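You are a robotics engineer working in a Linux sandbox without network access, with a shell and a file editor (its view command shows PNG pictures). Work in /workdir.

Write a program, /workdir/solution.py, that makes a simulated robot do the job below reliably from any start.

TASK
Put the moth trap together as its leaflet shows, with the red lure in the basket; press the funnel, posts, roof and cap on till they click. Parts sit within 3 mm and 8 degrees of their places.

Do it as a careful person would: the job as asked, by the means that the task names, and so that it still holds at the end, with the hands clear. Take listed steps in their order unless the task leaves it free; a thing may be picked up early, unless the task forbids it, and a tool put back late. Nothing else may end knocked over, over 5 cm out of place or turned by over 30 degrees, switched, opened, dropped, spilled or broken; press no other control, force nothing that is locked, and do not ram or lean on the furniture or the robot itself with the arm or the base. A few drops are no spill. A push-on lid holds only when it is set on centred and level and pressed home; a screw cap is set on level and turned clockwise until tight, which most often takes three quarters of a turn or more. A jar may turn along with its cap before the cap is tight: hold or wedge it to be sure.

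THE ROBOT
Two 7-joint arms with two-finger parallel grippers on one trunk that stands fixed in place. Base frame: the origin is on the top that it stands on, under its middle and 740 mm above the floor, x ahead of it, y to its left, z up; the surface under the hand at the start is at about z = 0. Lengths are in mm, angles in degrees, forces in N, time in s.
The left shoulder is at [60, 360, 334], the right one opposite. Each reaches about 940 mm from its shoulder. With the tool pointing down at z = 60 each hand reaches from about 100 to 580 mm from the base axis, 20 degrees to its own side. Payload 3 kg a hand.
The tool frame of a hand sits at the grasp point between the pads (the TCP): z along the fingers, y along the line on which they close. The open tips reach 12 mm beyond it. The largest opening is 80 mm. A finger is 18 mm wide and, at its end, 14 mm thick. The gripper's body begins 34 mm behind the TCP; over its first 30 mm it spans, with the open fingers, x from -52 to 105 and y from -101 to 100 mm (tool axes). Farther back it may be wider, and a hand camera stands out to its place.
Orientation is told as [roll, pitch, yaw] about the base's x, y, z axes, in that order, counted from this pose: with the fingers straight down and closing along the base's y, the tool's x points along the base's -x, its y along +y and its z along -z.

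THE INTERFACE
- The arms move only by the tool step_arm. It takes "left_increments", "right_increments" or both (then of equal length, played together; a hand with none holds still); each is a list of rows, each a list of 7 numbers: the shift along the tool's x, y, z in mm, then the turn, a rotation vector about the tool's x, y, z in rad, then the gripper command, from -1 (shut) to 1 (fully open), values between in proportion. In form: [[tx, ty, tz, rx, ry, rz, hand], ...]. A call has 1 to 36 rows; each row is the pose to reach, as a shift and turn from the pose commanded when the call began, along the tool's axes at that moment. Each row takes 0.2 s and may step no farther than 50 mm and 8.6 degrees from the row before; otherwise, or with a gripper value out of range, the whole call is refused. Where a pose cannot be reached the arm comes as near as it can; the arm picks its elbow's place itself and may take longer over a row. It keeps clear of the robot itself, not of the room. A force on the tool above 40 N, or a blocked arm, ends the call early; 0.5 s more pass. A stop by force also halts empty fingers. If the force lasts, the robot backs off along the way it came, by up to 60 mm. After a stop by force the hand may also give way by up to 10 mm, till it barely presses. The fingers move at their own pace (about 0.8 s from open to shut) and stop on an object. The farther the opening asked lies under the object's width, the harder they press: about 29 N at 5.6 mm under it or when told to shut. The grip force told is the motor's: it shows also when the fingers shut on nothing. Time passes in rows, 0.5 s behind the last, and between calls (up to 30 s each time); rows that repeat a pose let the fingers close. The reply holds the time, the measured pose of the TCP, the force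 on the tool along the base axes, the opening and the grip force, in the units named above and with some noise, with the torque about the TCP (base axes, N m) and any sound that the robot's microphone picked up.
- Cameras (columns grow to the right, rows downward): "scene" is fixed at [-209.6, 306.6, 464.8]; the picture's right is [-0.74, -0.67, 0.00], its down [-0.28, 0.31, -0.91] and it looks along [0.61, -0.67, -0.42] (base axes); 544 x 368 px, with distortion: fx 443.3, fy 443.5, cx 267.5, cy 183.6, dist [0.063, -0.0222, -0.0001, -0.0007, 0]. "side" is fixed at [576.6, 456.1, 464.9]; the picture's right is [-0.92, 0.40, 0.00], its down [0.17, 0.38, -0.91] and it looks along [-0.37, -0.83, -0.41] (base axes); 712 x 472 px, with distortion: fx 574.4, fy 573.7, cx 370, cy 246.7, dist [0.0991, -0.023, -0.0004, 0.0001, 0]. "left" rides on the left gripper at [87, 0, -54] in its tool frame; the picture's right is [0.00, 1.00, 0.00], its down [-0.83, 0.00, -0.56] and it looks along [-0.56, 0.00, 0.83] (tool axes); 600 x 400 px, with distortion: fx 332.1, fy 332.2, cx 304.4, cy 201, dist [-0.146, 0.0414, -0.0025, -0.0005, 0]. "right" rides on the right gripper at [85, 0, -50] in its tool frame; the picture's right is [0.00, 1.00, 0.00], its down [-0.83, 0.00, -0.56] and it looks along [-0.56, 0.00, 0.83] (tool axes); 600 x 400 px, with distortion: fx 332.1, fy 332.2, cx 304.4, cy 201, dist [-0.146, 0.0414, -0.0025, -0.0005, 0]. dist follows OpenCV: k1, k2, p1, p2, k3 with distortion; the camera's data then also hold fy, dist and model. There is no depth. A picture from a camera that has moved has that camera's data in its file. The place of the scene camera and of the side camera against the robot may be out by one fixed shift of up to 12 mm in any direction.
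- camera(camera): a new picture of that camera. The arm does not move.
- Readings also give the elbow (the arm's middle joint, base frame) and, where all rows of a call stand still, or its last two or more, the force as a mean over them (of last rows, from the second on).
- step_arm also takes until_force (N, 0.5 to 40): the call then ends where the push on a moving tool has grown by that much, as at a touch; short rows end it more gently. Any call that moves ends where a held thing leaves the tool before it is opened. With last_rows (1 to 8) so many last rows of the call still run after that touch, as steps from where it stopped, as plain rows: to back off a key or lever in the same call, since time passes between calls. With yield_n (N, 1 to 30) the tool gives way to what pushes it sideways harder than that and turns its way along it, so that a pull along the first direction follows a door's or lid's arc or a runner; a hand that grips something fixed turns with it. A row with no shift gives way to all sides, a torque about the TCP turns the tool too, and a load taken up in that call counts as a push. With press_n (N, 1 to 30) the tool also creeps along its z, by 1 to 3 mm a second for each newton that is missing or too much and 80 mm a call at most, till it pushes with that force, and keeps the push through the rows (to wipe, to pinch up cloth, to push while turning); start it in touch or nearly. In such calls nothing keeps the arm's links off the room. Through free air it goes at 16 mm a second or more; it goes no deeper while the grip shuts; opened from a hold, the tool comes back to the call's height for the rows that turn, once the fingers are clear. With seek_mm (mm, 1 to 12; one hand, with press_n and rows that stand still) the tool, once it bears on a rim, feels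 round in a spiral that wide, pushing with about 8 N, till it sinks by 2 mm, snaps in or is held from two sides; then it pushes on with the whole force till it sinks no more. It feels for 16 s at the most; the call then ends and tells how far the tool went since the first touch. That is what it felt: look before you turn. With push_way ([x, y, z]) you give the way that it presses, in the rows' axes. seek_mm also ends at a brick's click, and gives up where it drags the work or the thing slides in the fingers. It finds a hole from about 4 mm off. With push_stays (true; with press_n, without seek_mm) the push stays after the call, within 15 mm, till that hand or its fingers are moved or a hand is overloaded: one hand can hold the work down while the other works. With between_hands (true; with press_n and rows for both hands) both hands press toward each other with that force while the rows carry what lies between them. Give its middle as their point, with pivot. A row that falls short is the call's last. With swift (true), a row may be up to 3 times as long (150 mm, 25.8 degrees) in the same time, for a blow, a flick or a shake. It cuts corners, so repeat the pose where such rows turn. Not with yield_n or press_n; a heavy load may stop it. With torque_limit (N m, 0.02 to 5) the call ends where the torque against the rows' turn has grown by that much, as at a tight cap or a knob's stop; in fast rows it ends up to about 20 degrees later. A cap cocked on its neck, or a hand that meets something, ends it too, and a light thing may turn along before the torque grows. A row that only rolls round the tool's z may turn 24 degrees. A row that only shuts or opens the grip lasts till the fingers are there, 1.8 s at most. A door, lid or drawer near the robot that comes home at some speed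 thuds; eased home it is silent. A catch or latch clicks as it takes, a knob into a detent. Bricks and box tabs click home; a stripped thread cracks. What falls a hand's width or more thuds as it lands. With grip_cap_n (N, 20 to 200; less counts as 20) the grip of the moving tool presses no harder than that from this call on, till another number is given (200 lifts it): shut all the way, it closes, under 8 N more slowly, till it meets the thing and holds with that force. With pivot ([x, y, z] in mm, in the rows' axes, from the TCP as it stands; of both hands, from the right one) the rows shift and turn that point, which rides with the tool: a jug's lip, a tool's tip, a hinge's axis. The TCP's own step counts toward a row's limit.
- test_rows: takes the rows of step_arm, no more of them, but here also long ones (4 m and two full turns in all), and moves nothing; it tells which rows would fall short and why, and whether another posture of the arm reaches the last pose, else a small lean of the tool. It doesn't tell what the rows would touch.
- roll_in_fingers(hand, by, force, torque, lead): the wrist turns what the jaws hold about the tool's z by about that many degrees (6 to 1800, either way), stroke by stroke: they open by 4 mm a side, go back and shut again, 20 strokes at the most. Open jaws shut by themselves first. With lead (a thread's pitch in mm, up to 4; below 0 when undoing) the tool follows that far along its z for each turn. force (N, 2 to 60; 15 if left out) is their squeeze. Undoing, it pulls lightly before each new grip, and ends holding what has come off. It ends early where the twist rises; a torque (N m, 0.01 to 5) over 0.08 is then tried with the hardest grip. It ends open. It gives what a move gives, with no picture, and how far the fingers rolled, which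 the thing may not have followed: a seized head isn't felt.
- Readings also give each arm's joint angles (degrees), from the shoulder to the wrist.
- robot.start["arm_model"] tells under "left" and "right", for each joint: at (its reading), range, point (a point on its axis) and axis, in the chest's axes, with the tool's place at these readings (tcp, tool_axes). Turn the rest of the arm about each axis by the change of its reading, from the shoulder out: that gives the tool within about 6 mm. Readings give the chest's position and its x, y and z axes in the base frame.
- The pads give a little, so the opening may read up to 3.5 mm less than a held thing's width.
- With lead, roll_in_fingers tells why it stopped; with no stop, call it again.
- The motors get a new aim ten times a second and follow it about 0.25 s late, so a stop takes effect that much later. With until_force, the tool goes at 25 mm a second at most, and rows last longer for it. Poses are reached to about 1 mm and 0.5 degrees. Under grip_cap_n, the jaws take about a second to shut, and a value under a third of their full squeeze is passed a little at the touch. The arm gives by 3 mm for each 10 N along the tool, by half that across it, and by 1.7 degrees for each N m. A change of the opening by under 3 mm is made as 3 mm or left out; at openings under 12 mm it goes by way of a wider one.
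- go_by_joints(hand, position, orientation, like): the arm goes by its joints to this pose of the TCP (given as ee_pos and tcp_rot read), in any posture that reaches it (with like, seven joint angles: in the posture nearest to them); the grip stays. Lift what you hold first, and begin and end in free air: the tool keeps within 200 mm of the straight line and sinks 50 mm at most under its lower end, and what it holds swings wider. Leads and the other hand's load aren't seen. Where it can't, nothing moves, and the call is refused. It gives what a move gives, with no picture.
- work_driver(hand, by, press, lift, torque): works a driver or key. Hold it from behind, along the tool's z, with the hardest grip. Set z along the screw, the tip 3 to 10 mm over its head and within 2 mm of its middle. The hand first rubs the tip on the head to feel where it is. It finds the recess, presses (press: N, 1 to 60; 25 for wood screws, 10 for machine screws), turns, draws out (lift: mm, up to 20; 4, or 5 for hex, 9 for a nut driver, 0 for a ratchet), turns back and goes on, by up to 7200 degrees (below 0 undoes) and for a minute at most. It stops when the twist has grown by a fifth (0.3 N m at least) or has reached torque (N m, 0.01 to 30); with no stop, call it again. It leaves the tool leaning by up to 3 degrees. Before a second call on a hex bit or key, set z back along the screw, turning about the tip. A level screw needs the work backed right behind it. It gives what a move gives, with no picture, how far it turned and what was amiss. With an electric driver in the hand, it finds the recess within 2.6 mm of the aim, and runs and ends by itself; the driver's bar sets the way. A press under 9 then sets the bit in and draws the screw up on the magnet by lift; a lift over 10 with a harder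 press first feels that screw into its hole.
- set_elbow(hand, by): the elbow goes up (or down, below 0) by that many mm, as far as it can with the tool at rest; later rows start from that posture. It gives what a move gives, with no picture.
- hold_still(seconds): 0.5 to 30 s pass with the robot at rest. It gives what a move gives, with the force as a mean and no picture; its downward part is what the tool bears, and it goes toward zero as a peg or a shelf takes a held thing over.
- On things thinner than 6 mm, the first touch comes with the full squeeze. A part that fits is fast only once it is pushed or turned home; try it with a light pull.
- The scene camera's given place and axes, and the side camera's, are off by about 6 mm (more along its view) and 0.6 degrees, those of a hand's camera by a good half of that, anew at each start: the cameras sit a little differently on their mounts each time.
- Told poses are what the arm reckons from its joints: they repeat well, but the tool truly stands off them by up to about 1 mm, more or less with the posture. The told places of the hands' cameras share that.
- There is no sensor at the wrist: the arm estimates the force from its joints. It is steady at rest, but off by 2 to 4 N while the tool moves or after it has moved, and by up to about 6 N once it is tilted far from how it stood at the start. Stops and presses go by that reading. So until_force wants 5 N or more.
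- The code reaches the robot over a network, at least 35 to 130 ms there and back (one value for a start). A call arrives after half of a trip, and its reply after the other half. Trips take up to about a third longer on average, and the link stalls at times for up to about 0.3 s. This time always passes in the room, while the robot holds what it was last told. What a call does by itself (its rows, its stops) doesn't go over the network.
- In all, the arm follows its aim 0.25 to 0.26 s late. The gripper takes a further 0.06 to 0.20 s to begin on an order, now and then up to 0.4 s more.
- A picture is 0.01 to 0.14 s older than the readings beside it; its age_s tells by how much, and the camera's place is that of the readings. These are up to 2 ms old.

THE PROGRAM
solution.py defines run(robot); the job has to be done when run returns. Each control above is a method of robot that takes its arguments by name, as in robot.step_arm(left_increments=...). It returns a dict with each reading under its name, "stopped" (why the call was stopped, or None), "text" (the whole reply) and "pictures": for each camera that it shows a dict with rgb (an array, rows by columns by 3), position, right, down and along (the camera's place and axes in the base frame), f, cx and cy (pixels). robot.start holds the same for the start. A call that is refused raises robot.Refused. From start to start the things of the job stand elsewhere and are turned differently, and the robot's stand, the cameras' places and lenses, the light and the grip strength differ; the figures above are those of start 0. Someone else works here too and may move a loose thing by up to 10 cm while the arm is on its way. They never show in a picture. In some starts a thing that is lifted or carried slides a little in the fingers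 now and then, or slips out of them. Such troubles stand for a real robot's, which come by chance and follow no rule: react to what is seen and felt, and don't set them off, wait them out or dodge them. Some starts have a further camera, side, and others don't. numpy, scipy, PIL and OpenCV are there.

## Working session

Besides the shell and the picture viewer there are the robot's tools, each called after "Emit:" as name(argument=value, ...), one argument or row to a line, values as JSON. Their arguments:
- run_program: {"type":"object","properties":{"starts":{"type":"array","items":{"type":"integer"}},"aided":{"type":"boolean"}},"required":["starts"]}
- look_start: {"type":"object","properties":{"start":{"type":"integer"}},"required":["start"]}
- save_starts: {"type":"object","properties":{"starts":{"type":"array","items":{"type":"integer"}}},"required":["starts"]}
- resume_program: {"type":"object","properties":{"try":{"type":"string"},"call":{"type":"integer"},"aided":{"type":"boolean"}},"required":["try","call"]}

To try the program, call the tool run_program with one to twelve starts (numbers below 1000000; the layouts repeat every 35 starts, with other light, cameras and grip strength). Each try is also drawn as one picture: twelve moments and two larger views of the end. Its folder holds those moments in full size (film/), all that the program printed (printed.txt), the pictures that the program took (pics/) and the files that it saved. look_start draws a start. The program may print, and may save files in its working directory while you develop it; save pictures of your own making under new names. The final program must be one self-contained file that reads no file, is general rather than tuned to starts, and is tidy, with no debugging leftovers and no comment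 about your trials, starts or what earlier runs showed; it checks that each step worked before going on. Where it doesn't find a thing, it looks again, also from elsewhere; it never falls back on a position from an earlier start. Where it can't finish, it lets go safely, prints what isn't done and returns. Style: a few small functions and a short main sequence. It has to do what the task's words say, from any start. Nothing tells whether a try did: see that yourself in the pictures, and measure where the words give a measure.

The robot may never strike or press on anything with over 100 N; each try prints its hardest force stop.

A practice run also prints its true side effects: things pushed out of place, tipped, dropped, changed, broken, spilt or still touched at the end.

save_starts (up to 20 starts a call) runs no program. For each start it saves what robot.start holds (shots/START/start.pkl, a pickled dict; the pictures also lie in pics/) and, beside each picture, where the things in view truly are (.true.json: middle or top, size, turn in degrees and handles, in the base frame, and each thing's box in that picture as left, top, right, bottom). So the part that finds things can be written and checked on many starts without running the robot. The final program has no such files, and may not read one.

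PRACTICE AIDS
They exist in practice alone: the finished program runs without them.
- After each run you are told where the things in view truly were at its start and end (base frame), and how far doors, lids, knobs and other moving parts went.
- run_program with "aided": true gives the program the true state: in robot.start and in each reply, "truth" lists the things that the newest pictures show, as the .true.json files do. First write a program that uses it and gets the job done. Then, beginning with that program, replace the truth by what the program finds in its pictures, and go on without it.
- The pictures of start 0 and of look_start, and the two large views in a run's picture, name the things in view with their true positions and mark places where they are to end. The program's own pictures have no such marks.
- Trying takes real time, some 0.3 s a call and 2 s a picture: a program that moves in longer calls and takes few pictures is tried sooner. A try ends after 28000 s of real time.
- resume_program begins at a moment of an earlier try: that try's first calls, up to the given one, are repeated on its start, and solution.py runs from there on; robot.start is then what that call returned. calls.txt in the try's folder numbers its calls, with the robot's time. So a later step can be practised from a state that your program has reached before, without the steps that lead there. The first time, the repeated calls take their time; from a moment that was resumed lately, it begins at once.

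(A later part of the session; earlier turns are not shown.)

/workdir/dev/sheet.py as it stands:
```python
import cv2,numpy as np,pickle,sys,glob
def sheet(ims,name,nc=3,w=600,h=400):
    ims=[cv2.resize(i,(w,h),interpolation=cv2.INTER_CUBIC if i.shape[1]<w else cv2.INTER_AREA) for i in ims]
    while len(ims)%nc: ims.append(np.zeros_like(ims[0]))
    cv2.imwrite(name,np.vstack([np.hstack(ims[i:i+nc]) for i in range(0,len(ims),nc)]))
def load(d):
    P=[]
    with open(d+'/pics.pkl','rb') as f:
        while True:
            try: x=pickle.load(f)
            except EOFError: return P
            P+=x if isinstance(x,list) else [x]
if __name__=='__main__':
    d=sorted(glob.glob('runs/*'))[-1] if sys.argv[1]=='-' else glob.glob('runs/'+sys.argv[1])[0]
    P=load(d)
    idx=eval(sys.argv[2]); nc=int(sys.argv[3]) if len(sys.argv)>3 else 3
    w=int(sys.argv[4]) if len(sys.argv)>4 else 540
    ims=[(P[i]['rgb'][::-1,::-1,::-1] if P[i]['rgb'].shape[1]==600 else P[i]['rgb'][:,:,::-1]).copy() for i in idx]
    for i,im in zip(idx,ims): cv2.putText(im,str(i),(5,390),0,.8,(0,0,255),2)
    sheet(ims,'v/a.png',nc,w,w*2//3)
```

```bash
cd /workdir; sed -n '/=====/,$p' runs/010_start16/log.txt | grep -v -e swing -e "^best" | sed -e 's/right_mean force/mean/' -e 's/stopped in row \([0-9]*\) (right hand): the force on the tool changed by as much as was asked.*/TOUCH/' | cut -c1-200 | head -120
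```

```text
=====
    86.1 step<open_to<pick [200.7  90.7 151. ] [  -0.1    0.  -135. ] F [-2.2 -0.2 -0.5] o 35.6 g 0.0 [  67    5    6  143   -1   32 -152] mean: [-1.95, -0.21, -0.42] stops so far: 2, the hardest at 4
     pic 22 hover roof post
   TRUE roof post [([288.0, -250.0, 39.0], -90.0, 0, [4.0, 74.0]), ([340.0, -250.0, 39.0], -90.0, 0, [4.0, 74.0])]
    92.7 step<exact<pick [ 339.3 -249.4   54.1] [  0.1   0.1 165.1] F [ 1.1 -0.4  0.1] o 35.6 g 0.1 [ -11    7   22  170  -35    5 -118] stops so far: 2, the hardest at 43 N
    93.5 step<exact<pick [ 339.8 -250.2   54.2] [  0.1   0.1 165.3] F [ 0.5 -0.5 -1.8] o 35.6 g 0.1 [ -11    7   22  170  -36    5 -119] stops so far: 2, the hardest at 43 N
    94.3 step<exact<pick [ 340.4 -250.7   54.1] [ -0.1  -0.4 164.9] F [-2.3 -0.9 -0.8] o 35.6 g 0.1 [ -13    7   24  170  -33    5 -121] stops so far: 2, the hardest at 43 N
    95.7 step<open_to<pick [ 340.4 -250.7   54.1] [ -0.1  -0.4 164.9] F [-2.3 -0.9 -0.9] o 14.0 g 37.4 [ -13    7   24  170  -33    5 -121] mean: [-2.26, -0.89, -0.88] stops so far: 2, the hardest at 
     pic 23 grip
    97.0 step<pick<run [ 339.8 -249.5   79.3] [  0.    0.1 164.8] F [-1.3  0.  -0.1] o 14.0 g 37.8 [ -23   -3   49  173   13    9 -152] stops so far: 2, the hardest at 43 N
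     pic 24 lifted
   TRUE roof post [([288.0, -250.0, 39.0], -90.0, 0, [4.0, 74.0]), ([339.0, -250.0, 64.0], -90.0, 1, [29.0, 99.0])]
    98.3 step<pick<run [ 339.9 -249.5   79. ] [  0.    0.  164.8] F [-1.2 -0.3 -0.7] o 13.6 g 38.0 [ -23   -3   49  173   12    9 -152] mean: [-1.17, -0.31, -0.39] stops so far: 2, the hardest at 43 N
     pic 25 above
   103.8 step<exact<place [168.6  58.4 156.2] [   0.1    0.  -135.3] F [-0.5 -1.1  1.2] o 13.6 g 37.7 [  50   -1   25  150    1   31 -150] stops so far: 2, the hardest at 43 N
     pic 26 near
   TRUE roof post [([288.0, -250.0, 39.0], -90.0, 0, [4.0, 74.0]), ([168.0, 58.0, 141.0], -31.0, 0, [106.0, 176.0])]
   106.1 step<place<run [168.4  58.2 140.8] [   0.1    0.  -135.3] F [-1.7  0.1 -0.4] o 13.6 g 37.8 [  50    2   25  150   -2   28 -148] stops so far: 2, the hardest at 43 N TOUCH
     pic 27 touch
   TRUE roof post [([288.0, -250.0, 39.0], -90.0, 0, [4.0, 74.0]), ([168.0, 58.0, 126.0], -31.0, 0, [91.0, 161.0])]
   109.0 step<place<run [168.6  58.7 140.6] [  -0.1    0.2 -135. ] F [0.6 0.1 8.6] o 13.6 g 38.3 [  50    2   25  150   -2   28 -148] mean: [-0.73, -1.49, 8.13] stops so far: 2, the hardest at 43 N
     pic 28 pressed
   TRUE roof post [([288.0, -250.0, 39.0], -90.0, 0, [4.0, 74.0]), ([168.0, 59.0, 125.0], -31.0, 0, [90.0, 161.0])]
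   TRUE trap bucket [([201.0, 91.0, 43.0], -165.0, 0, [0.0, 85.0])]
   112.0 step<place<run [169.   59.4 140.4] [  -0.1    0.1 -135. ] F [-0.9 -2.3 16.4] o 13.6 g 38.3 [  50    2   25  150   -2   28 -148] mean: [-1.11, -2.33, 15.54] stops so far: 2, the hardest at 43 
     pic 29 pressed
   TRUE roof post [([288.0, -250.0, 39.0], -90.0, 0, [4.0, 74.0]), ([169.0, 59.0, 125.0], -31.0, 0, [90.0, 160.0])]
   TRUE trap bucket [([201.0, 91.0, 43.0], -166.0, 0, [0.0, 85.0])]
   114.9 step<place<run [169.3  59.5 139.4] [  -0.2    0.2 -135. ] F [-2.8 -3.4 20.8] o 13.6 g 38.0 [  50    2   25  150   -2   28 -148] mean: [-1.26, -5.05, 21.77] heard: snap stops so far: 2, the ha
     pic 30 pressed
   TRUE roof post [([288.0, -250.0, 39.0], -90.0, 0, [4.0, 74.0]), ([169.0, 59.0, 124.0], -31.0, 0, [89.0, 159.0])]
   TRUE trap bucket [([201.0, 92.0, 43.0], -166.0, 0, [0.0, 85.0])]
   117.2 step<open_to<place [169.3  59.4 139.3] [  -0.2    0.3 -135. ] F [-0.7 -0.2 -1.5] o 35.6 g 0.0 [  50    2   25  150   -2   27 -148] mean: [-0.68, -0.16, -1.45] stops so far: 2, the hardest at 
   118.4 step<place<run [168.2  58.3 181.7] [  -0.3    0.3 -135. ] F [ 0.1 -0.1 -0.5] o 35.6 g 0.0 [  50   -5   26  150    4   34 -153] stops so far: 2, the hardest at 43 N
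     pic 31 left
   TRUE roof post [([288.0, -250.0, 39.0], -90.0, 0, [4.0, 74.0]), ([169.0, 59.0, 124.0], -31.0, 0, [89.0, 159.0])]
   TRUE trap bucket [([201.0, 92.0, 43.0], -166.0, 0, [0.0, 85.0])]
   119.3 step<open_to<pick [168.4  58.3 181.4] [  -0.2    0.3 -135. ] F [ 0.3 -0.1 -0.6] o 35.6 g 0.1 [  50   -5   26  150    4   35 -153] mean: [0.27, -0.19, -0.64] stops so far: 2, the hardest at 43
     pic 32 hover roof post
   TRUE roof post [([288.0, -250.0, 39.0], -90.0, 0, [4.0, 74.0]), ([169.0, 59.0, 124.0], -31.0, 0, [89.0, 159.0])]
   126.9 step<exact<pick [ 287.4 -249.7   53. ] [ 0.   0.1 45. ] F [-0.6 -0.7  1.3] o 35.6 g 0.0 [ -11   20   52  158  119  -18 -127] stops so far: 2, the hardest at 43 N
   127.7 step<exact<pick [ 288.2 -250.6   54.3] [-0.2  0.  45. ] F [-1.9  0.3 -0.7] o 35.6 g 0.0 [ -12   20   52  158  119  -18 -127] stops so far: 2, the hardest at 43 N
   128.5 step<exact<pick [ 288.2 -249.    54.2] [-0.2  0.  45. ] F [-2.   0.7 -1.4] o 35.6 g 0.1 [ -12   20   52  158  119  -18 -127] stops so far: 2, the hardest at 43 N
   129.7 step<open_to<pick [ 288.2 -249.    54.2] [-0.2  0.  45. ] F [-1.9  0.6 -1.2] o 14.0 g 38.1 [ -12   20   52  158  119  -18 -127] mean: [-2.01, 0.57, -1.34] stops so far: 2, the hardest at 43 N
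     pic 33 grip
   130.9 step<pick<run [ 287.8 -250.2   78.9] [ 0.3  0.1 45. ] F [-2.1  1.5 -2. ] o 14.0 g 37.9 [ -27   20   65  157  129  -23 -139] stops so far: 2, the hardest at 43 N
     pic 34 lifted
   TRUE roof post [([287.0, -251.0, 64.0], -90.0, 0, [29.0, 99.0]), ([169.0, 59.0, 124.0], -31.0, 0, [89.0, 159.0])]
   132.2 step<pick<run [ 287.8 -250.2   78.9] [ 0.3  0.1 45. ] F [-1.9  1.6 -1.8] o 14.0 g 38.4 [ -27   20   65  157  129  -23 -139] mean: [-2.01, 1.72, -1.8] stops so far: 2, the hardest at 43 N
     pic 35 above
   139.8 step<exact<place [233.3 124.3 155.4] [   0.1    0.  -149.8] F [-1.3  0.   0.4] o 14.0 g 37.9 [  70   10    1  134    0   35 -140] stops so far: 2, the hardest at 43 N
   140.7 step<exact<place [233.4 124.2 156.4] [   0.1    0.  -149.8] F [-1.1  0.  -0.7] o 14.0 g 38.1 [  70   10    1  134    0   35 -140] stops so far: 2, the hardest at 43 N
   141.5 step<exact<place [233.8 124.6 156.1] [   0.1    0.  -150.2] F [-2.1  0.4  0.5] o 14.0 g 37.8 [  70   10    1  134    0   35 -139] stops so far: 2, the hardest at 43 N
     pic 36 near
   TRUE roof post [([234.0, 125.0, 141.0], 75.0, 0, [106.0, 176.0]), ([169.0, 59.0, 124.0], -31.0, 0, [89.0, 159.0])]
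   143.8 step<place<run [234.  125.  140.8] [   0.1    0.  -150.2] F [-1.8  0.5  1. ] o 14.0 g 38.3 [  69   12    1  134    0   33 -139] stops so far: 2, the hardest at 43 N TOUCH
     pic 37 touch
   TRUE roof post [([234.0, 125.0, 126.0], 75.0, 0, [91.0, 161.0]), ([169.0, 60.0, 124.0], -31.0, 0, [89.0, 159.0])]
   146.7 step<place<run [234.1 125.8 140.5] [  -0.3    0.1 -149.9] F [-0.2 -0.5  8.3] o 14.0 g 38.6 [  69   12    1  135    0   33 -140] mean: [-0.19, -0.26, 7.87] stops so far: 2, the hardest at 43 N
     pic 38 pressed
   TRUE roof post [([234.0, 126.0, 125.0], 75.0, 0, [90.0, 160.0]), ([170.0, 61.0, 125.0], -31.0, 1, [90.0, 160.0])]
   TRUE trap bucket [([202.0, 93.0, 43.0], -165.0, 0, [0.0, 86.0])]
   149.7 step<place<run [234.7 126.5 139.5] [  -0.4    0.1 -149.9] F [-0.5 -0.4 15.1] o 14.0 g 38.1 [  69   13    1  134    0   32 -140] mean: [-0.13, -0.96, 14.73] heard: snap stops so far: 2, the ha
     pic 39 pressed
   TRUE roof post [([235.0, 127.0, 124.0], 75.0, 0, [89.0, 159.0]), ([171.0, 61.0, 126.0], -31.0, 1, [91.0, 161.0])]
   TRUE trap bucket [([202.0, 93.0, 43.0], -165.0, 1, [0.0, 87.0])]
   151.7 step<open_to<place [234.4 126.5 139.5] [  -0.3    0.1 -149.9] F [-0.9  0.5 -0.6] o 36.0 g 0.0 [  69   13    1  134    0   33 -140] mean: [-0.87, 0.4, -0.25] stops so far: 2, the hardest at 43
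   152.9 step<place<run [234.1 124.8 181.9] [  -0.3    0.1 -149.9] F [-1.1  1.6 -0.5] o 36.0 g 0.1 [  68    7    2  134    0   38 -140] stops so far: 2, the hardest at 43 N
     pic 40 left
   TRUE roof post [([234.0, 126.0, 124.0], 75.0, 0, [89.0, 159.0]), ([170.0, 61.0, 124.0], -31.0, 0, [89.0, 159.0])]
   TRUE trap bucket [([202.0, 93.0, 43.0], -165.0, 0, [0.0, 85.0])]
     pic 41 view
     pic 42 view
     pic 43 view
   165.8 step<open_to<pick [201.4  93.2 200.1] [  0.    0.  120.1] F [-0.1 -1.2 -0.7] o 60.0 g 0.1 [ 67  -1   5 141   0  40 -48] mean: [-0.22, -1.18, -0.71] stops so far: 2, the hardest at 43 N
     pic 44 hover trap roof
   TRUE trap roof [([419.0, 3.0, 9.0], -88.0, 0, [0.0, 17.0])]
   169.6 step<exact<pick [418.8   3.1  18.3] [-0.2  0.  91.9] F [-0.9  0.5  0.3] o 60.0 g 0.0 [ 45  30   0 133  -1  17 -46] stops so far: 2, the hardest at 43 N
   170.4 step<exact<pick [418.8   3.2  17.8] [ 0.3  0.  92.3] F [-1.9  1.  -0.2] o 60.0 g 0.0 [ 44  30   1 132   0  18 -47] stops so far: 2, the hardest at 43 N
   171.2 step<exact<pick [418.9   3.2  17.9] [ 0.3  0.  91.8] F [-2.5  0.5 -0.5] o 60.0 g 0.0 [ 45  30   1 132   0  18 -46] stops so far: 2, the hardest at 43 N
   173.0 step<open_to<pick [418.9   3.2  17.8] [ 0.2  0.  91.8] F [-2.3  0.4  0.3] o 39.2 g 38.1 [ 45  30   1 132   0  18 -46] mean: [-2.44, 0.51, -0.36] stops so far: 2, the hardest at 43 N
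     pic 45 grip
   174.1 step<pick<run [419.8   2.6  43.3] [-0.1  0.1 92.1] F [-1.2  1.9 -1.7] o 39.2 g 37.8 [ 45  26   0 134  -1  20 -46] stops so far: 2, the hardest at 43 N
     pic 46 lifted
   TRUE trap roof [([419.0, 2.0, 34.0], -88.0, 0, [25.0, 43.0])]
   175.4 step<pick<run [419.6   2.7  43.1] [-0.1  0.1 92.1] F [-1.5  2.  -1.9] o 39.2 g 37.8 [ 45  26   0 134  -1  20 -46] mean: [-1.4, 1.9, -1.91] stops so far: 2, the hardest at 43 N
     pic 47 above
   180.0 step<exact<place [202.   93.1 180.3] [-0.1  0.1 46.4] F [-2.3 -0.3 -1.7] o 39.2 g 38.2 [ 41   2  31 142  -2  37  28] stops so far: 2, the hardest at 43 N
   180.8 step<exact<place [202.3  93.1 181.4] [ 0.4  0.  45.9] F [-1.2 -0.1  0.3] o 39.2 g 38.0 [ 41   2  31 142  -1  36  27] stops so far: 2, the hardest at 43 N
   181.7 step<exact<place [202.1  93.2 181.1] [-0.1  0.  45.9] F [-1.7 -0.6 -0.3] o 39.2 g 38.1 [ 41   2  31 142  -2  37  28] stops so far: 2, the hardest at 43 N
     pic 48 near
   TRUE trap roof [([202.0, 93.0, 172.0], -134.0, 0, [163.0, 181.0])]
   183.9 step<place<run [201.5  93.6 165.6] [ 0.   0.  45.9] F [-0.1  1.5  2.3] o 39.2 g 37.7 [ 42   4  31 142  -4  34  30] stops so far: 2, the hardest at 43 N TOUCH
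     pic 49 touch
   TRUE trap roof [([201.0, 93.0, 156.0], -134.0, 0, [148.0, 165.0])]
   186.9 step<place<run [201.9  93.4 165.4] [ 0.1 -0.1 45.9] F [-1.3  0.8  8.3] o 39.2 g 38.5 [ 41   4  31 142  -4  34  30] mean: [-0.47, 0.29, 7.24] stops so far: 2, the hardest at 43 N
     pic 50 pressed
   TRUE trap roof [([202.0, 93.0, 156.0], -134.0, 0, [148.0, 165.0])]
   TRUE trap bucket [([201.0, 93.0, 43.0], -165.0, 0, [0.0, 85.0])]
   189.9 step<place<run [202.   93.9 165.3] [ 0.1 -0.1 45.9] F [-0.9 -3.4 16.4] o 39.2 g 37.9 [ 41   4  31 142  -4  34  30] mean: [-1.21, -2.61, 15.21] stops so far: 2, the hardest at 43 N
     pic 51 pressed
   TRUE trap roof [([202.0, 93.0, 156.0], -134.0, 0, [147.0, 165.0])]
   TRUE trap bucket [([201.0, 93.0, 43.0], -165.0, 0, [0.0, 85.0])]
   192.8 step<place<run [202.5  94.1 164.2] [-0.1 -0.3 45.9] F [-4.  -3.8 23.1] o 39.2 g 37.9 [ 41   5  31 142  -5  34  30] mean: [-2.91, -4.05, 21.81] heard: snap stops so far: 2, the hardest at 43 N
     pic 52 pressed
   TRUE trap roof [([202.0, 94.0, 155.0], -134.0, 0, [146.0, 164.0])]
   TRUE trap bucket [([202.0, 93.0, 43.0], -165.0, 0, [0.0, 85.0])]
   194.6 step<open_to<place [202.6  94.1 164. ] [ 0.  -0.3 45.9] F [-1.4  3.   0.7] o 60.0 g 0.1 [ 41   5  31 142  -5  34  30] mean: [-1.23, 2.9, 0.87] stops so far: 2, the hardest at 43 N
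   195.8 step<place<run [202.4  93.  205.4] [ 0.   0.1 45.8] F [-0.4  0.3  0.3] o 60.0 g 0.1 [ 41  -1  31 141   1  40  26] stops so far: 2, the hardest at 43 N
     pic 53 left
   TRUE trap roof [([202.0, 94.0, 155.0], -134.0, 0, [147.0, 164.0])]
   TRUE trap bucket [([202.0, 94.0, 43.0], -165.0, 0, [0.0, 85.0])]
     pic 54 view
     pic 55 view
     pic 56 view
   203.8 step<open_to<pick [202.1  94.2 210. ] [  0.   -0.2 119.9] F [-0.8  0.5 -0.5] o 44.0 g 0.1 [ 73  -2   0 141   0  41 -48] mean: [-0.92, 0.45, -0.52] stops so far: 2, the hardest at 43 N
     pic 57 hover lure basket
   TRUE lure basket [([229.0, -184.0, 22.0], 31.0, 0, [0.0, 43.0])]
   211.5 step<exact<pick [ 228.7 -184.4   45.8] [  -0.2   -0.2 -134. ] F [-1.1  0.4  0.5] o 44.0 g 0.1 [  73   18  -42  160 -120  -14  -73] stops so far: 2, the hardest at 43 N
   212.3 step<exact<pick [ 229.4 -183.5   46. ] [  -0.3   -0.1 -134.1] F [-2.8  1.8 -0.8] o 44.0 g 0.1 [  73   18  -42  160 -120  -14  -73] stops so far: 2, the hardest at 43 N
```

View /workdir/runs/010_start16/film.png

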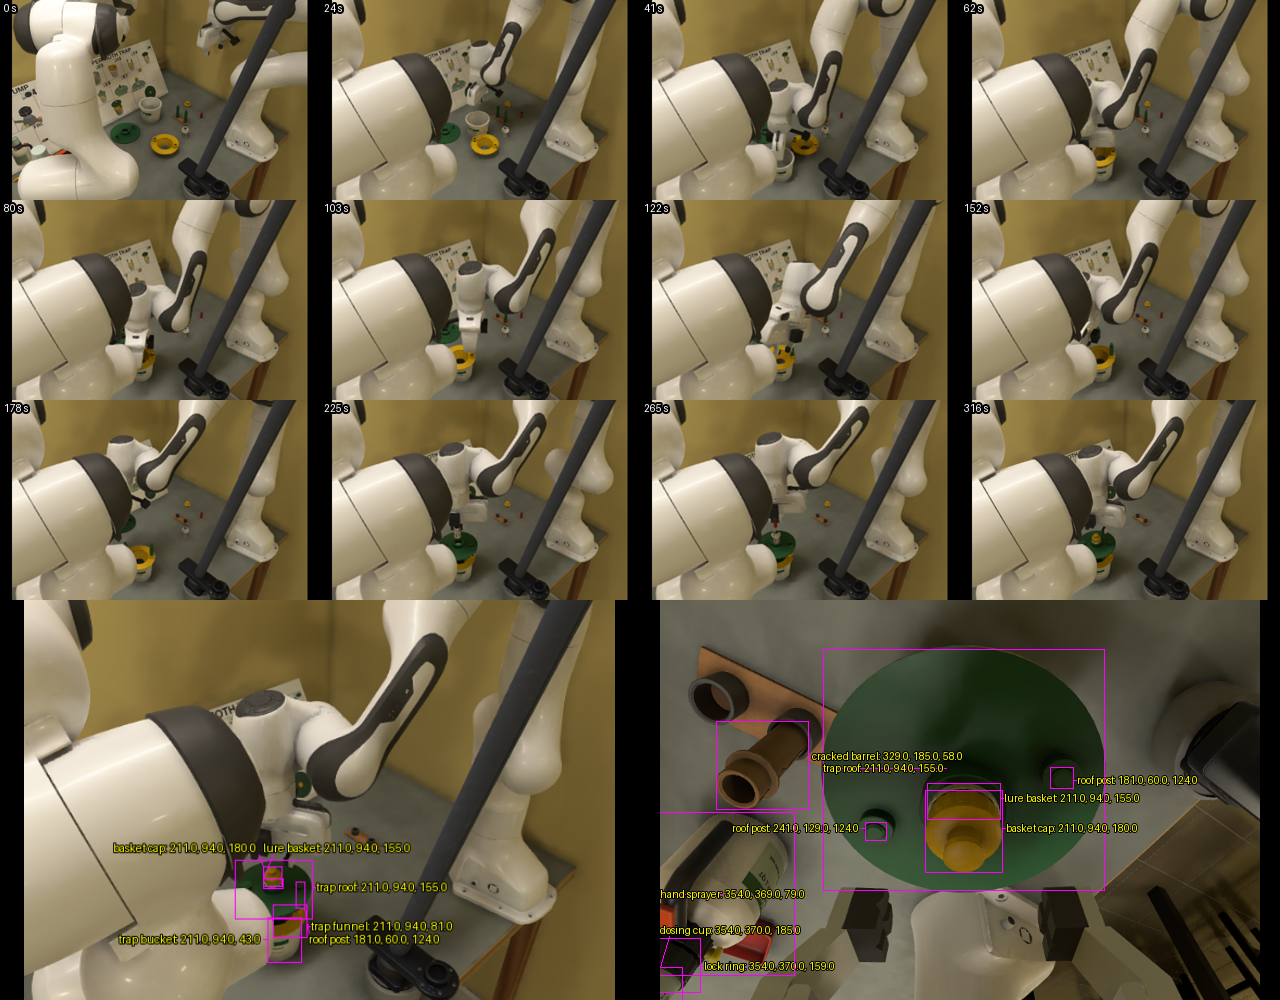

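```bash
cd /workdir; F="sed -e s/right_mean.force/mean/ -e s/stops.so.far.*N// -e s/stopped.in.row.*changed.by.as.much.*/TOUCH/"; sed -n '/pic 57/,$p' runs/010_start16/log.txt | grep -v -e swing -e "^best" -e "<exact" | $F | cut -c1-190 ; echo; sed -n '1,/=====/p' runs/010_start16/log.txt | sed -n '/hover trap funnel/,$p' | grep -v -e "^best" -e "<exact" | $F| cut -c1-330
```

```text
     pic 57 hover lure basket
   TRUE lure basket [([229.0, -184.0, 22.0], 31.0, 0, [0.0, 43.0])]
   214.8 step<open_to<pick [ 228.7 -183.8   46.7] [   0.2    0.5 -134.1] F [-2.7  1.9  2.8] o 21.6 g 38.1 [  72   17  -42  160 -120  -13  -74] mean: [-2.68, 2.09, 1.65] 
     pic 58 grip
   216.0 step<pick<run [ 229.  -184.6   70.6] [   0.    -0.3 -133.7] F [-0.5 -0.5 -0.4] o 21.6 g 37.7 [  91   18  -58  158 -131  -20  -60] 
     pic 59 lifted
   TRUE lure basket [([230.0, -184.0, 45.0], 31.0, 1, [24.0, 67.0])]
   217.4 step<pick<run [ 229.2 -184.4   70.7] [   0.    -0.3 -133.7] F [-0.3 -0.6 -0.4] o 21.6 g 37.8 [  91   18  -58  158 -131  -20  -60] mean: [-0.37, -0.62, -0.29] 
     pic 60 above
     pic 61 near
   TRUE lure basket [([202.0, 93.0, 189.0], -59.0, 0, [167.0, 211.0])]
   230.4 step<place<run [201.7  93.8 207.6] [  0.    0.3 136.1] F [-1.2  0.2  1.2] o 21.6 g 37.6 [ 88  -2 -15 141  -1  41 -63]  TOUCH
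     pic 62 touch
   TRUE lure basket [([202.0, 93.0, 182.0], -59.0, 0, [161.0, 204.0])]
   231.7 step<open_to<place [201.7  93.9 207.6] [  0.    0.3 136.1] F [-1.1  0.6  1.3] o 43.6 g 0.0 [ 88  -2 -15 141  -1  41 -63] mean: [-1.07, 0.41, 1.17] 
   232.9 step<place<run [201.8  93.4 257.6] [  0.    0.3 136.1] F [-1.2  0.2 -0.9] o 43.6 g 0.0 [ 87  -7 -14 138  -3  49 -62] 
     pic 63 left
   TRUE lure basket [([202.0, 93.0, 182.0], -59.0, 0, [161.0, 204.0])]
   TRUE trap bucket [([202.0, 93.0, 43.0], -165.0, 0, [0.0, 85.0])]
     pic 64 view
     pic 65 view
     pic 66 view
   244.7 step<open_to<pick [201.9  93.3 215. ] [  0.1   0.1 120.2] F [-3.1 -1.6 -0.1] o 33.6 g 0.1 [ 76  -2  -4 140   0  42 -47] mean: [-3.15, -1.6, -0.23] 
     pic 67 hover red lure
   TRUE red lure [([262.0, -333.0, 16.0], 172.0, 0, [0.0, 32.0])]
   255.6 step<open_to<pick [ 262.  -332.3   34.3] [   0.2   -0.2 -142.8] F [-2.4  1.3  0.6] o 10.0 g 38.1 [   7   15  -13  161 -144   -5  -78] mean: [-2.38, 1.27, 0.67] 
     pic 68 grip
   256.7 step<pick<run [ 262.1 -333.5   58.9] [  -0.4    0.  -142.9] F [-0.5 -0.7 -1.6] o 10.0 g 37.9 [  25   11  -30  162 -147  -11  -74] 
     pic 69 lifted
   TRUE red lure [([262.0, -334.0, 40.0], 172.0, 0, [24.0, 57.0])]
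   258.1 step<pick<run [ 262.3 -333.5   58.8] [  -0.4    0.  -142.9] F [-0.4 -0.7 -1.4] o 10.0 g 38.0 [  25   11  -30  162 -147  -11  -74] mean: [-0.59, -0.65, -1.36] 
     pic 70 above
     pic 71 near
   TRUE red lure [([210.0, 95.0, 222.0], 124.0, 0, [206.0, 238.0])]
   270.4 step<place<run [211.2  93.8 216.9] [  0.1   0.3 138.9] F [-1.4  1.3  2. ] o 10.4 g 37.7 [ 63  -2   9 140   0  42 -67] 
     pic 72 touch
   TRUE red lure [([210.0, 94.0, 199.0], 124.0, 0, [183.0, 215.0])]
   271.6 step<open_to<place [211.1  93.8 217.1] [  0.    0.3 138.9] F [-1.5  1.4  2.1] o 30.4 g 0.1 [ 63  -2   9 140   0  42 -67] mean: [-1.49, 1.27, 2.02] 
   272.8 step<place<run [210.9  93.7 267.9] [  0.    0.3 138.9] F [-1.4  1.5 -1.3] o 30.4 g 0.1 [ 63  -7   9 137   1  50 -68] 
     pic 73 left
   TRUE red lure [([211.0, 93.0, 181.0], 117.0, 1, [165.0, 197.0])]
   TRUE trap bucket [([211.0, 94.0, 43.0], -162.0, 0, [0.0, 85.0])]
     pic 74 view
   276.6 step<open_to<pick [210.7  93.8 215. ] [ 0.  24.8 59.9] F [-1.3  0.6 -0.6] o 50.4 g 0.0 [ 72  11  -2 120   5  74   8] mean: [-1.26, 0.52, -0.52] 
     pic 75 hover basket cap
   TRUE basket cap [([371.0, -352.0, 13.0], -55.0, 0, [0.0, 25.0])]
   286.7 step<open_to<pick [ 370.9 -352.7   15.2] [ 0.  -0.5 -9.8] F [-2.4 -0.5 -0.5] o 29.6 g 37.5 [  1  17   2 168   6  -6   6] mean: [-2.29, -0.48, -0.23] 
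     pic 76 grip
   287.9 step<pick<run [ 370.4 -351.7   40.6] [-0.1  0.2 -9.8] F [-0.8  0.5 -2.5] o 29.6 g 37.8 [  5  10  -1 169   7   1   7] 
     pic 77 lifted
   TRUE basket cap [([370.0, -352.0, 38.0], -55.0, 1, [25.0, 50.0])]
   289.2 step<pick<run [ 370.3 -351.6   40.3] [-0.1  0.2 -9.8] F [-0.9  0.5 -2.6] o 29.6 g 38.0 [  5  10  -1 169   7   1   7] mean: [-0.86, 0.48, -2.62] 
     pic 78 above
     pic 79 near
   TRUE basket cap [([210.0, 93.0, 219.0], 19.0, 1, [206.0, 232.0])]
   297.7 step<place<run [211.9  94.6 216.7] [ 0.3 -0.4 64. ] F [-3.   1.6  0.1] o 29.6 g 37.7 [ 63  -2   8 140   1  42   7]  TOUCH
     pic 80 touch
   TRUE basket cap [([211.0, 94.0, 214.0], 19.0, 0, [201.0, 227.0])]
   300.6 step<place<run [212.2  95.1 212.7] [-0.2 -0.7 63.9] F [0.7 1.7 7.4] o 29.6 g 38.1 [ 63  -2   8 140   0  41   8] mean: [-1.26, 1.93, 6.01] 
     pic 81 pressed
   TRUE basket cap [([212.0, 95.0, 210.0], 19.0, 2, [197.0, 223.0])]
   TRUE trap bucket [([211.0, 94.0, 43.0], -162.0, 0, [0.0, 85.0])]
   303.6 step<place<run [211.4  94.4 183.1] [-0.1 -0.4 64. ] F [-0.9 -4.  14.7] o 29.6 g 38.5 [ 63   2   9 141  -1  36   8] mean: [-1.18, -0.53, 8.39] heard: snap 
     pic 82 pressed
   TRUE basket cap [([211.0, 94.0, 180.0], 19.0, 0, [168.0, 193.0])]
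   TRUE trap bucket [([211.0, 94.0, 43.0], -162.0, 0, [0.0, 85.0])]
   305.2 step<open_to<place [211.5  94.7 183. ] [-0.2 -0.2 64. ] F [ 0.3  0.4 -0.1] o 49.6 g 0.0 [ 63   2   9 141  -1  37   8] mean: [0.39, 0.41, 0.14] 
   306.4 step<place<run [211.7  93.6 226.6] [-0.2 -0.2 63.9] F [-2.1  1.7 -0.9] o 49.6 g 0.1 [ 62  -3   9 140   0  44   7] 
     pic 83 left
   TRUE basket cap [([211.0, 94.0, 180.0], 19.0, 0, [168.0, 193.0])]
   TRUE trap bucket [([211.0, 94.0, 43.0], -162.0, 0, [0.0, 85.0])]
     pic 84 view
     pic 85 view
     pic 86 view

     pic 12 hover trap funnel
   TRUE trap funnel [([230.0, -63.0, 22.0], -155.0, 0, [0.0, 43.0])]
    53.9 step<open_to<pick [271.6 -43.6  43.8] [ -0.2   0.  115. ] F [0.5 0.9 0.3] o 18.0 g 38.1 [ 57  14  -1 158   1   8 -59] mean: [0.31, 0.88, 0.44] 
     pic 13 grip
    55.0 step<pick<run [271.7 -43.8  68.2] [  0.3  -0.4 115. ] F [ 0.9  0.  -0.2] o 18.0 g 38.0 [ 56   9   1 159   2  12 -60] 
     pic 14 lifted
   TRUE trap funnel [([229.0, -63.0, 46.0], -155.0, 1, [24.0, 69.0])]
    56.3 step<pick<run [271.7 -43.8  68.1] [  0.3  -0.4 115. ] F [0.1 1.1 0.2] o 18.0 g 37.6 [ 56   9   1 159   2  12 -60] mean: [0.21, 1.03, 0.19] 
    58.1 swing<<genexpr><travel [428.4  24.5 184.7] [-13.5  -4.8 116.8] F [-1.8 -0.1 -0.7] o 18.0 g 37.7 [ 55   6  -8 140   2  19 -72] 
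    60.2 swing<<genexpr><travel [234.7 122.4 147.8] [ -0.2   0.  134.8] F [-1.1 -1.7 -1.6] o 18.0 g 37.3 [ 72  11  -2 135   0  34 -65] 
     pic 15 above
     pic 16 near
   TRUE trap funnel [([201.0, 90.0, 98.0], -135.0, 0, [76.0, 120.0])]
    66.1 step<place<run [233.7 122.9 104.1] [ -0.3   0.  134.8] F [-2.7 -0.4  1.3] o 18.0 g 37.8 [ 72  17  -1 135   0  28 -65]  TOUCH
     pic 17 touch
   TRUE trap funnel [([201.0, 90.0, 82.0], -135.0, 0, [60.0, 104.0])]
    69.1 step<place<run [233.8 123.3 103.6] [  0.    0.  134.9] F [-2.9 -1.8  7.6] o 18.0 g 38.6 [ 71  17  -1 135   1  28 -65] mean: [-2.94, -1.83, 7.16] 
     pic 18 pressed
   TRUE trap funnel [([201.0, 91.0, 82.0], -135.0, 1, [60.0, 104.0])]
   TRUE trap bucket [([201.0, 90.0, 43.0], -166.0, 0, [0.0, 85.0])]
    71.2 step<open_to<place [233.8 123.2 104.1] [  0.    0.  134.9] F [-3.   0.7 -0.7] o 36.0 g 0.0 [ 71  17  -1 135   0  28 -65] mean: [-3.07, 0.81, -0.44] 
    72.5 step<place<run [234.  122.4 149.1] [ -0.1   0.  134.9] F [-0.6  0.6 -2.6] o 36.0 g 0.0 [ 71  11  -1 135   0  34 -65] 
     pic 19 left
   TRUE trap funnel [([201.0, 91.0, 82.0], -135.0, 0, [60.0, 103.0])]
   TRUE trap bucket [([201.0, 91.0, 43.0], -166.0, 0, [0.0, 85.0])]
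    74.2 step<open_to<run [234.1 122.5 148.9] [ -0.1   0.  134.9] F [-0.4  0.7 -2.5] o 80.0 g 0.0 [ 71  11  -1 135   0  34 -65] mean: [-0.47, 0.7, -2.58] 
    77.1 swing<<genexpr><travel [200.7  90.9 129.9] [  -0.1    0.  -134.8] F [-1.9  0.3  0.1] o 80.0 g 0.2 [  65    8    8  143   -2   28 -151] 
     pic 20 
    80.1 step<run [200.8  91.  102.8] [  -0.1    0.  -135. ] F [-0.9  0.5  2.4] o 80.0 g 0.1 [  68   13    4  143   -2   25 -151]  TOUCH
    83.3 step<run [201.   92.  101.5] [   0.     0.1 -135. ] F [-5.3 -6.1 27.8] o 80.0 g 0.1 [  68   13    4  143   -2   24 -151] mean: [-3.61, -6.54, 25.72] heard: snap 
    84.7 step<run [200.6  90.6 151.3] [  -0.1    0.  -135. ] F [-1.9 -0.2 -0.4] o 80.0 g 0.1 [  67    5    6  143   -1   32 -152] 
     pic 21 done
=====
```

```bash
cd /workdir; F="sed -e s/right_mean.force/mean/ -e s/stopped.in.row.*changed.by.as.much.*/TOUCH/"; sed -n '1,/hover trap funnel/p' runs/010_start16/log.txt | $F| cut -c1-420 | grep -v "^best" | tail -42; echo; sed -n '/pic 66/,/pic 71/p' runs/010_start16/log.txt | sed -e 's/stops.so.far.*N//' | cut -c1-150; python3 - <<'E'
import sys; sys.path.insert(0,'dev')
from sheet import load
P=load('runs/010_start16')
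for i in range(63,73): print(i,[(t['centre'],t['yaw']) for t in P[i]['truth'] if t['name'] in('trap bucket','trap roof')])
E
```

```text
    20.1 step<exact<pick [ 394.7 -188.2   75.2] [ 0.   0.  22.6] F [-0.5  0.6  1.2] o 34.4 g 0.1 [ 19   7   7 160  -4  13   8] stops so far: 2, the hardest at 43 N
    21.3 step<open_to<pick [ 394.7 -188.2   75.2] [ 0.   0.  22.7] F [-0.7  0.7  1.3] o 0.0 g 26.6 [ 19   7   7 160  -4  13   7] mean: [-0.64, 0.72, 1.28] stops so far: 2, the hardest at 43 N
     pic 3 grip
    22.5 step<pick<run [ 396.2 -186.2  102.6] [ 0.   0.  23.2] F [ 0.5  0.7 -0.5] o 0.0 g 26.9 [ 18   2   9 160  -1  18   5] stops so far: 2, the hardest at 43 N
     pic 4 lifted
   TRUE trap bucket [([323.0, -105.0, 43.0], 174.0, 0, [0.0, 85.0])]
    23.8 step<pick<run [ 396.4 -186.3  102.4] [ 0.   0.  23.2] F [ 0.5  0.8 -0.5] o 0.0 g 26.8 [ 18   2   9 160  -1  18   5] mean: [0.5, 0.75, -0.5] stops so far: 2, the hardest at 43 N
LOST
    25.1 step<open_to<pick [ 396.4 -186.3  102.4] [ 0.   0.  23.2] F [ 0.5  0.9 -0.6] o 34.0 g 0.1 [ 18   2   9 160  -1  18   5] mean: [0.51, 0.77, -0.5] stops so far: 2, the hardest at 43 N
    26.7 swing<<genexpr><travel [ 422.6 -189.2  138.4] [-1.1 -4.5 21.8] F [-1.5 -1.8 -0.2] o 34.0 g 0.1 [ 18  -3   8 159  -3  20   6] stops so far: 2, the hardest at 43 N
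    28.1 swing<<genexpr><travel [ 342.7 -150.   121.9] [ 0.2 -0.1 23.9] F [-2.3  0.8  0. ] o 34.0 g 0.0 [ 36  -6   0 165   0  21  12] stops so far: 2, the hardest at 43 N
     pic 5 hover trap bucket
   TRUE trap bucket [([323.0, -105.0, 43.0], 174.0, 0, [0.0, 85.0])]
    29.4 step<exact<pick [ 344.  -150.6   77.3] [-0.2  0.  23.9] F [ 0.  -0.9  1.5] o 34.0 g 0.0 [ 36   4   0 164  -1  12  14] stops so far: 2, the hardest at 43 N
    30.5 step<exact<pick [ 342.7 -150.7   76.4] [ 0.1  0.1 24.3] F [-1.1 -0.8  0.7] o 34.0 g 0.0 [ 36   4   1 164   0  12  12] stops so far: 2, the hardest at 43 N
    31.3 step<exact<pick [ 343.8 -150.    77.7] [ 0.1  0.1 23.7] F [-0.8  0.1  0.9] o 34.0 g 0.0 [ 36   4   1 164   0  12  13] stops so far: 2, the hardest at 43 N
    32.5 step<open_to<pick [ 343.7 -149.2   78.8] [ 0.7  0.  23.9] F [-2.   1.6  4.9] o 6.0 g 38.8 [ 35   4   2 164   3  12  10] mean: [-1.24, 0.75, 2.82] stops so far: 2, the hardest at 43 N
     pic 6 grip
    33.6 step<pick<pick [ 342.2 -150.6  100.3] [-0.6  0.  23.8] F [-1.   0.3 -1.8] o 6.0 g 37.9 [ 36  -1   0 165  -2  17  15] stops so far: 2, the hardest at 43 N
     pic 7 lifted
   TRUE trap bucket [([324.0, -106.0, 57.0], 173.0, 2, [12.0, 101.0])]
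    35.0 step<pick<pick [ 342.2 -150.6  100.6] [-0.7  0.  23.8] F [-1.3  0.9 -1.4] o 5.6 g 37.9 [ 36  -1   0 165  -2  17  15] mean: [-1.41, 0.95, -1.38] stops so far: 2, the hardest at 43 N
    36.4 swing<<genexpr><travel [354.4 -44.8 146.9] [ 4.7 -2.5 17.6] F [-0.8 -1.1 -0.7] o 5.6 g 37.8 [ 41  -1   6 153   8  23  22] stops so far: 2, the hardest at 43 N
    38.0 swing<<genexpr><travel [235.   55.6 117. ] [ 0.   0.1 45. ] F [ 0.2 -0.6 -0.2] o 5.6 g 38.1 [ 65   8   2 147   0  25  22] stops so far: 2, the hardest at 43 N
     pic 8 above
    39.1 step<exact<place [234.8  54.6  85.8] [ 0.2  0.1 44.9] F [-1.4 -0.7  1. ] o 5.6 g 37.8 [ 65  13   2 147  -1  20  23] stops so far: 2, the hardest at 43 N
    39.9 step<exact<place [234.7  54.7  85.6] [ 0.  -0.3 45. ] F [-0.7 -0.2  3.9] o 5.6 g 38.4 [ 65  13   2 147  -1  20  23] stops so far: 2, the hardest at 43 N
    40.7 step<exact<place [235.5  55.7  84.3] [ 0.3  0.2 45. ] F [-2.3  0.6  4.7] o 5.6 g 37.7 [ 65  13   2 146   0  20  22] stops so far: 2, the hardest at 43 N
     pic 9 near
   TRUE trap bucket [([201.0, 91.0, 43.0], -165.0, 0, [0.0, 85.0])]
    42.0 step<place<run [235.1  55.3  84.5] [ 0.3  0.2 44.9] F [-2.7  0.9  1.8] o 5.6 g 38.3 [ 65  13   2 146   0  20  22] stops so far: 2, the hardest at 43 N TOUCH
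     pic 10 touch
   TRUE trap bucket [([201.0, 90.0, 43.0], -165.0, 0, [0.0, 86.0])]
    43.3 step<open_to<place [236.   54.9  84.8] [-0.4  0.1 45. ] F [-1.9 -0.2  0.4] o 33.6 g 0.1 [ 65  13   1 146  -2  21  23] mean: [-2.15, 0.02, 0.58] stops so far: 2, the hardest at 43 N
    44.5 step<place<run [236.3  54.9 134.9] [-0.3  0.1 45. ] F [-1.1 -1.8 -1.9] o 33.6 g 0.1 [ 65   5   2 147  -1  28  23] stops so far: 2, the hardest at 43 N
     pic 11 left
   TRUE trap bucket [([201.0, 90.0, 43.0], -165.0, 0, [0.0, 85.0])]
   TRUE trap bucket [([201.0, 90.0, 43.0], -165.0, 0, [0.0, 85.0])]
    46.0 step<open_to<pick [236.   54.7 134.9] [-0.4  0.1 45. ] F [-1.3 -2.1 -1.4] o 36.8 g 0.0 [ 65   5   2 147  -1  28  23] mean: [-1.23, -1.97, -1.33] stops so far: 2, the hardest at 43 N
    48.3 swing<<genexpr><travel [279.7  12.6 121. ] [-1.1 -4.9 89.6] F [-0.9  1.3 -0.3] o 36.8 g 0.0 [ 56   4   4 154   4  18 -34] stops so far: 2, the hardest at 43 N
    49.7 swing<<genexpr><travel [271.7 -43.6  88.4] [ -0.2   0.  115.2] F [ 0.7  0.5 -0.6] o 36.8 g 0.1 [ 52   5   4 160  -2  16 -58] stops so far: 2, the hardest at 43 N
     pic 12 hover trap funnel

     pic 66 view
   244.7 step<open_to<pick [201.9  93.3 215. ] [  0.1   0.1 120.2] F [-3.1 -1.6 -0.1] o 33.6 g 0.1 [ 76  -2  -4 140   0  42 -47] right_mean force: [-3
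best 7.0 56.0 [  37.    7.  -36.  160. -162.  -14.  -53.]
   246.3 swing<<genexpr><travel [309.6  77.2 240.3] [-13.6   3.8 125. ] F [-0.5  0.4  0.3] o 33.6 g 0.1 [ 69  -4  -7 141 -18  34 -50] 
   248.7 swing<<genexpr><travel [ 422.6 -102.   143.9] [ -6.8  30.3 167.6] F [ 1.1 -0.5  2.7] o 33.6 g 0.0 [ 50   2 -19 151 -90  14 -51] 
   251.3 swing<<genexpr><travel [ 262.1 -332.9   79.1] [   0.     0.1 -142.8] F [-3.6  0.7  1. ] o 33.6 g 0.0 [  39    8  -39  160 -160  -14  -56] 
     pic 67 hover red lure
   TRUE red lure [([262.0, -333.0, 16.0], 172.0, 0, [0.0, 32.0])]
   252.7 step<exact<pick [ 261.2 -333.1   34.1] [   0.3   -0.2 -143.2] F [-2.1 -0.9 -0.2] o 33.6 g 0.0 [   6   15  -12  161 -144   -5  -78] 
   253.5 step<exact<pick [ 262.4 -333.5   33.6] [  -0.3    0.2 -143.3] F [-3.1 -1.   0.2] o 33.6 g 0.0 [   2   15   -9  161 -145   -5  -78] 
   254.3 step<exact<pick [ 262.3 -332.2   34.1] [  -0.3   -0.3 -142.8] F [-1.7  0.9  1.1] o 33.6 g 0.1 [   6   15  -12  161 -144   -6  -78] 
   255.6 step<open_to<pick [ 262.  -332.3   34.3] [   0.2   -0.2 -142.8] F [-2.4  1.3  0.6] o 10.0 g 38.1 [   7   15  -13  161 -144   -5  -78] right_m
     pic 68 grip
   256.7 step<pick<run [ 262.1 -333.5   58.9] [  -0.4    0.  -142.9] F [-0.5 -0.7 -1.6] o 10.0 g 37.9 [  25   11  -30  162 -147  -11  -74] 
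     pic 69 lifted
   TRUE red lure [([262.0, -334.0, 40.0], 172.0, 0, [24.0, 57.0])]
   258.1 step<pick<run [ 262.3 -333.5   58.8] [  -0.4    0.  -142.9] F [-0.4 -0.7 -1.4] o 10.0 g 38.0 [  25   11  -30  162 -147  -11  -74] right_mean 
best 30.0 47.0 [ 66.  -7.   5. 137.   1.  49. -68.]
   261.0 swing<<genexpr><travel [ 483.  -103.4  223.3] [ -2.7  38.2 176.5] F [ 0.5 -1.1  0.5] o 10.4 g 37.9 [ 42  -4 -14 147 -83  18 -72] 
   264.5 swing<<genexpr><travel [211.7  93.4 262.5] [  0.   -0.2 138.9] F [-3.  -0.7 -0.5] o 10.4 g 38.1 [ 64  -7   8 137   2  49 -68] 
     pic 70 above
   265.6 step<exact<place [210.5  94.4 241.7] [  0.    0.3 138.9] F [-0.3  0.3  3. ] o 10.4 g 37.9 [ 63  -5   8 138   0  46 -68] 
   267.2 step<exact<place [210.7  94.1 240.7] [  0.   -0.2 139.4] F [0.5 0.2 0.6] o 10.4 g 38.0 [ 63  -5   8 139   1  46 -69] 
   268.0 step<exact<place [210.8  94.  240.6] [  0.   -0.2 138.9] F [ 0.2 -0.8  1.1] o 10.4 g 38.2 [ 63  -5   8 139   1  46 -68] 
     pic 71 near
63 [([202.0, 93.0, 43.0], -165.0), ([202.0, 93.0, 155.0], -134.0)]
64 [([202.0, 93.0, 43.0], -165.0), ([202.0, 93.0, 155.0], -134.0)]
65 [([202.0, 93.0, 43.0], -165.0), ([202.0, 93.0, 155.0], -134.0)]
66 [([202.0, 93.0, 43.0], -165.0), ([202.0, 93.0, 155.0], -134.0)]
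67 [([211.0, 94.0, 43.0], -162.0), ([211.0, 94.0, 155.0], -131.0)]
68 [([211.0, 94.0, 43.0], -162.0), ([211.0, 94.0, 155.0], -131.0)]
69 [([211.0, 94.0, 43.0], -162.0), ([211.0, 94.0, 155.0], -131.0)]
70 [([211.0, 94.0, 43.0], -162.0), ([211.0, 94.0, 155.0], -131.0)]
71 [([211.0, 94.0, 43.0], -162.0), ([211.0, 94.0, 155.0], -131.0)]
72 [([211.0, 94.0, 43.0], -162.0), ([211.0, 94.0, 155.0], -131.0)]
```

```bash
cd /workdir; F="sed -e s/right_mean.force/mean/ -e s/stopped.in.row.*changed.by.as.much.*/TOUCH/"; sed -n '1,/pic 3 grip/p' runs/010_start16/log.txt | $F| cut -c1-520 ; python3 - <<'E'
import sys; sys.path.insert(0,'dev')
from sheet import load
P=load('runs/010_start16')
for i in range(0,6): print(i,[(t['centre'],t['yaw']) for t in P[i]['truth'] if t['name'] in('trap bucket',)])
E
python3 dev/sheet.py "010*" "[1,2,3]" 3 540
```

```text
     0.0 __init__<run [ 282.6 -394.7  331.1] [0. 0. 0.] F [-0.1  0.  -0.1] o 80.0 g 0.1 [  6 -68 -13 168 -12  80   4]
best 32.0 89.0 [ 44. -10. -12. 122.  19. 102.  31.]
     6.7 swing<<genexpr><travel [ 236.8 -330.6  287.7] [-12.2  32.2  -6.7] F [-1.3  1.4 -0.9] o 80.0 g 0.0 [ 13 -43  -1 162  -3  95  16]
     8.2 swing<<genexpr><travel [ 301.1 -226.   343.4] [-4.9 35.8 -3. ] F [-1.9  1.8 -1.4] o 80.0 g 0.1 [ 27 -26  -5 142   8  99  23]
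     9.7 swing<<genexpr><travel [339.8 -99.9 379.9] [-0.4 39.9 -0.2] F [-0.7  1.3 -0.3] o 80.0 g 0.1 [ 43 -10 -11 122  19 102  31]
     pic 0 
best 37.0 71.0 [  7. -11.  -4. 123.   2. 108.   4.]
    11.8 swing<<genexpr><travel [ 399.9 -330.2  379.7] [ 0.4 40.1  0.3] F [-1.   3.2 -2.2] o 80.0 g 0.0 [  7 -11  -4 123   2 108   4]
     pic 1 
    13.2 step<open_to<pick [ 400.  -329.9  379.6] [ 0.3 40.   0.3] F [-1.1  3.2 -2.5] o 34.4 g 0.1 [  8 -11  -4 123   2 108   4] mean: [-0.93, 3.23, -2.33]
best 36.0 41.0 [ 19.   3.   3. 153.  -0.  24.   1.]
    16.4 swing<<genexpr><travel [ 444.7 -198.7  122.5] [ 0.1  0.2 21.9] F [ 0.3 -1.2  0.4] o 34.4 g 0.2 [ 16   3   6 153   0  24   1]
     pic 2 hover trap bucket
   TRUE trap bucket [([377.0, -141.0, 43.0], 173.0, 0, [0.0, 85.0])]
    17.9 step<exact<pick [ 417.8 -192.    97.3] [-0.3 -0.1 22.4] F [-0.3  0.9  0.3] o 34.4 g 0.0 [ 18   5   7 157  -3  18   5] stops so far: 1, the hardest at 40 N stopped in row 4 (right hand): the force on the tool passed its limit at 40 N (the readings are from after the stop); the commanded pose is now the measured one
    19.1 step<exact<pick [ 410.2 -185.1   98.3] [ 0.4 -1.6 22.7] F [-0.9  1.5  1.8] o 34.4 g 0.1 [ 18   4   8 159  -1  16   4] stops so far: 2, the hardest at 43 N stopped in row 2 (right hand): the force on the tool passed its limit at 43 N (the readings are from after the stop); the commanded pose is now the measured one
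    20.1 step<exact<pick [ 394.7 -188.2   75.2] [ 0.   0.  22.6] F [-0.5  0.6  1.2] o 34.4 g 0.1 [ 19   7   7 160  -4  13   8] stops so far: 2, the hardest at 43 N
    21.3 step<open_to<pick [ 394.7 -188.2   75.2] [ 0.   0.  22.7] F [-0.7  0.7  1.3] o 0.0 g 26.6 [ 19   7   7 160  -4  13   7] mean: [-0.64, 0.72, 1.28] stops so far: 2, the hardest at 43 N
     pic 3 grip
0 [([426.0, -153.0, 43.0], 172.0)]
1 [([426.0, -153.0, 43.0], 172.0)]
2 [([377.0, -141.0, 43.0], 173.0)]
3 [([323.0, -105.0, 43.0], 174.0)]
4 [([323.0, -105.0, 43.0], 174.0)]
5 [([323.0, -105.0, 43.0], 174.0)]
```

```bash
cd /workdir
python3 dev/sheet.py "010*" "[23,26,45,47,48,58,61,68,71,76,79,84]" 3 600 && echo ok
```

```text
ok
```

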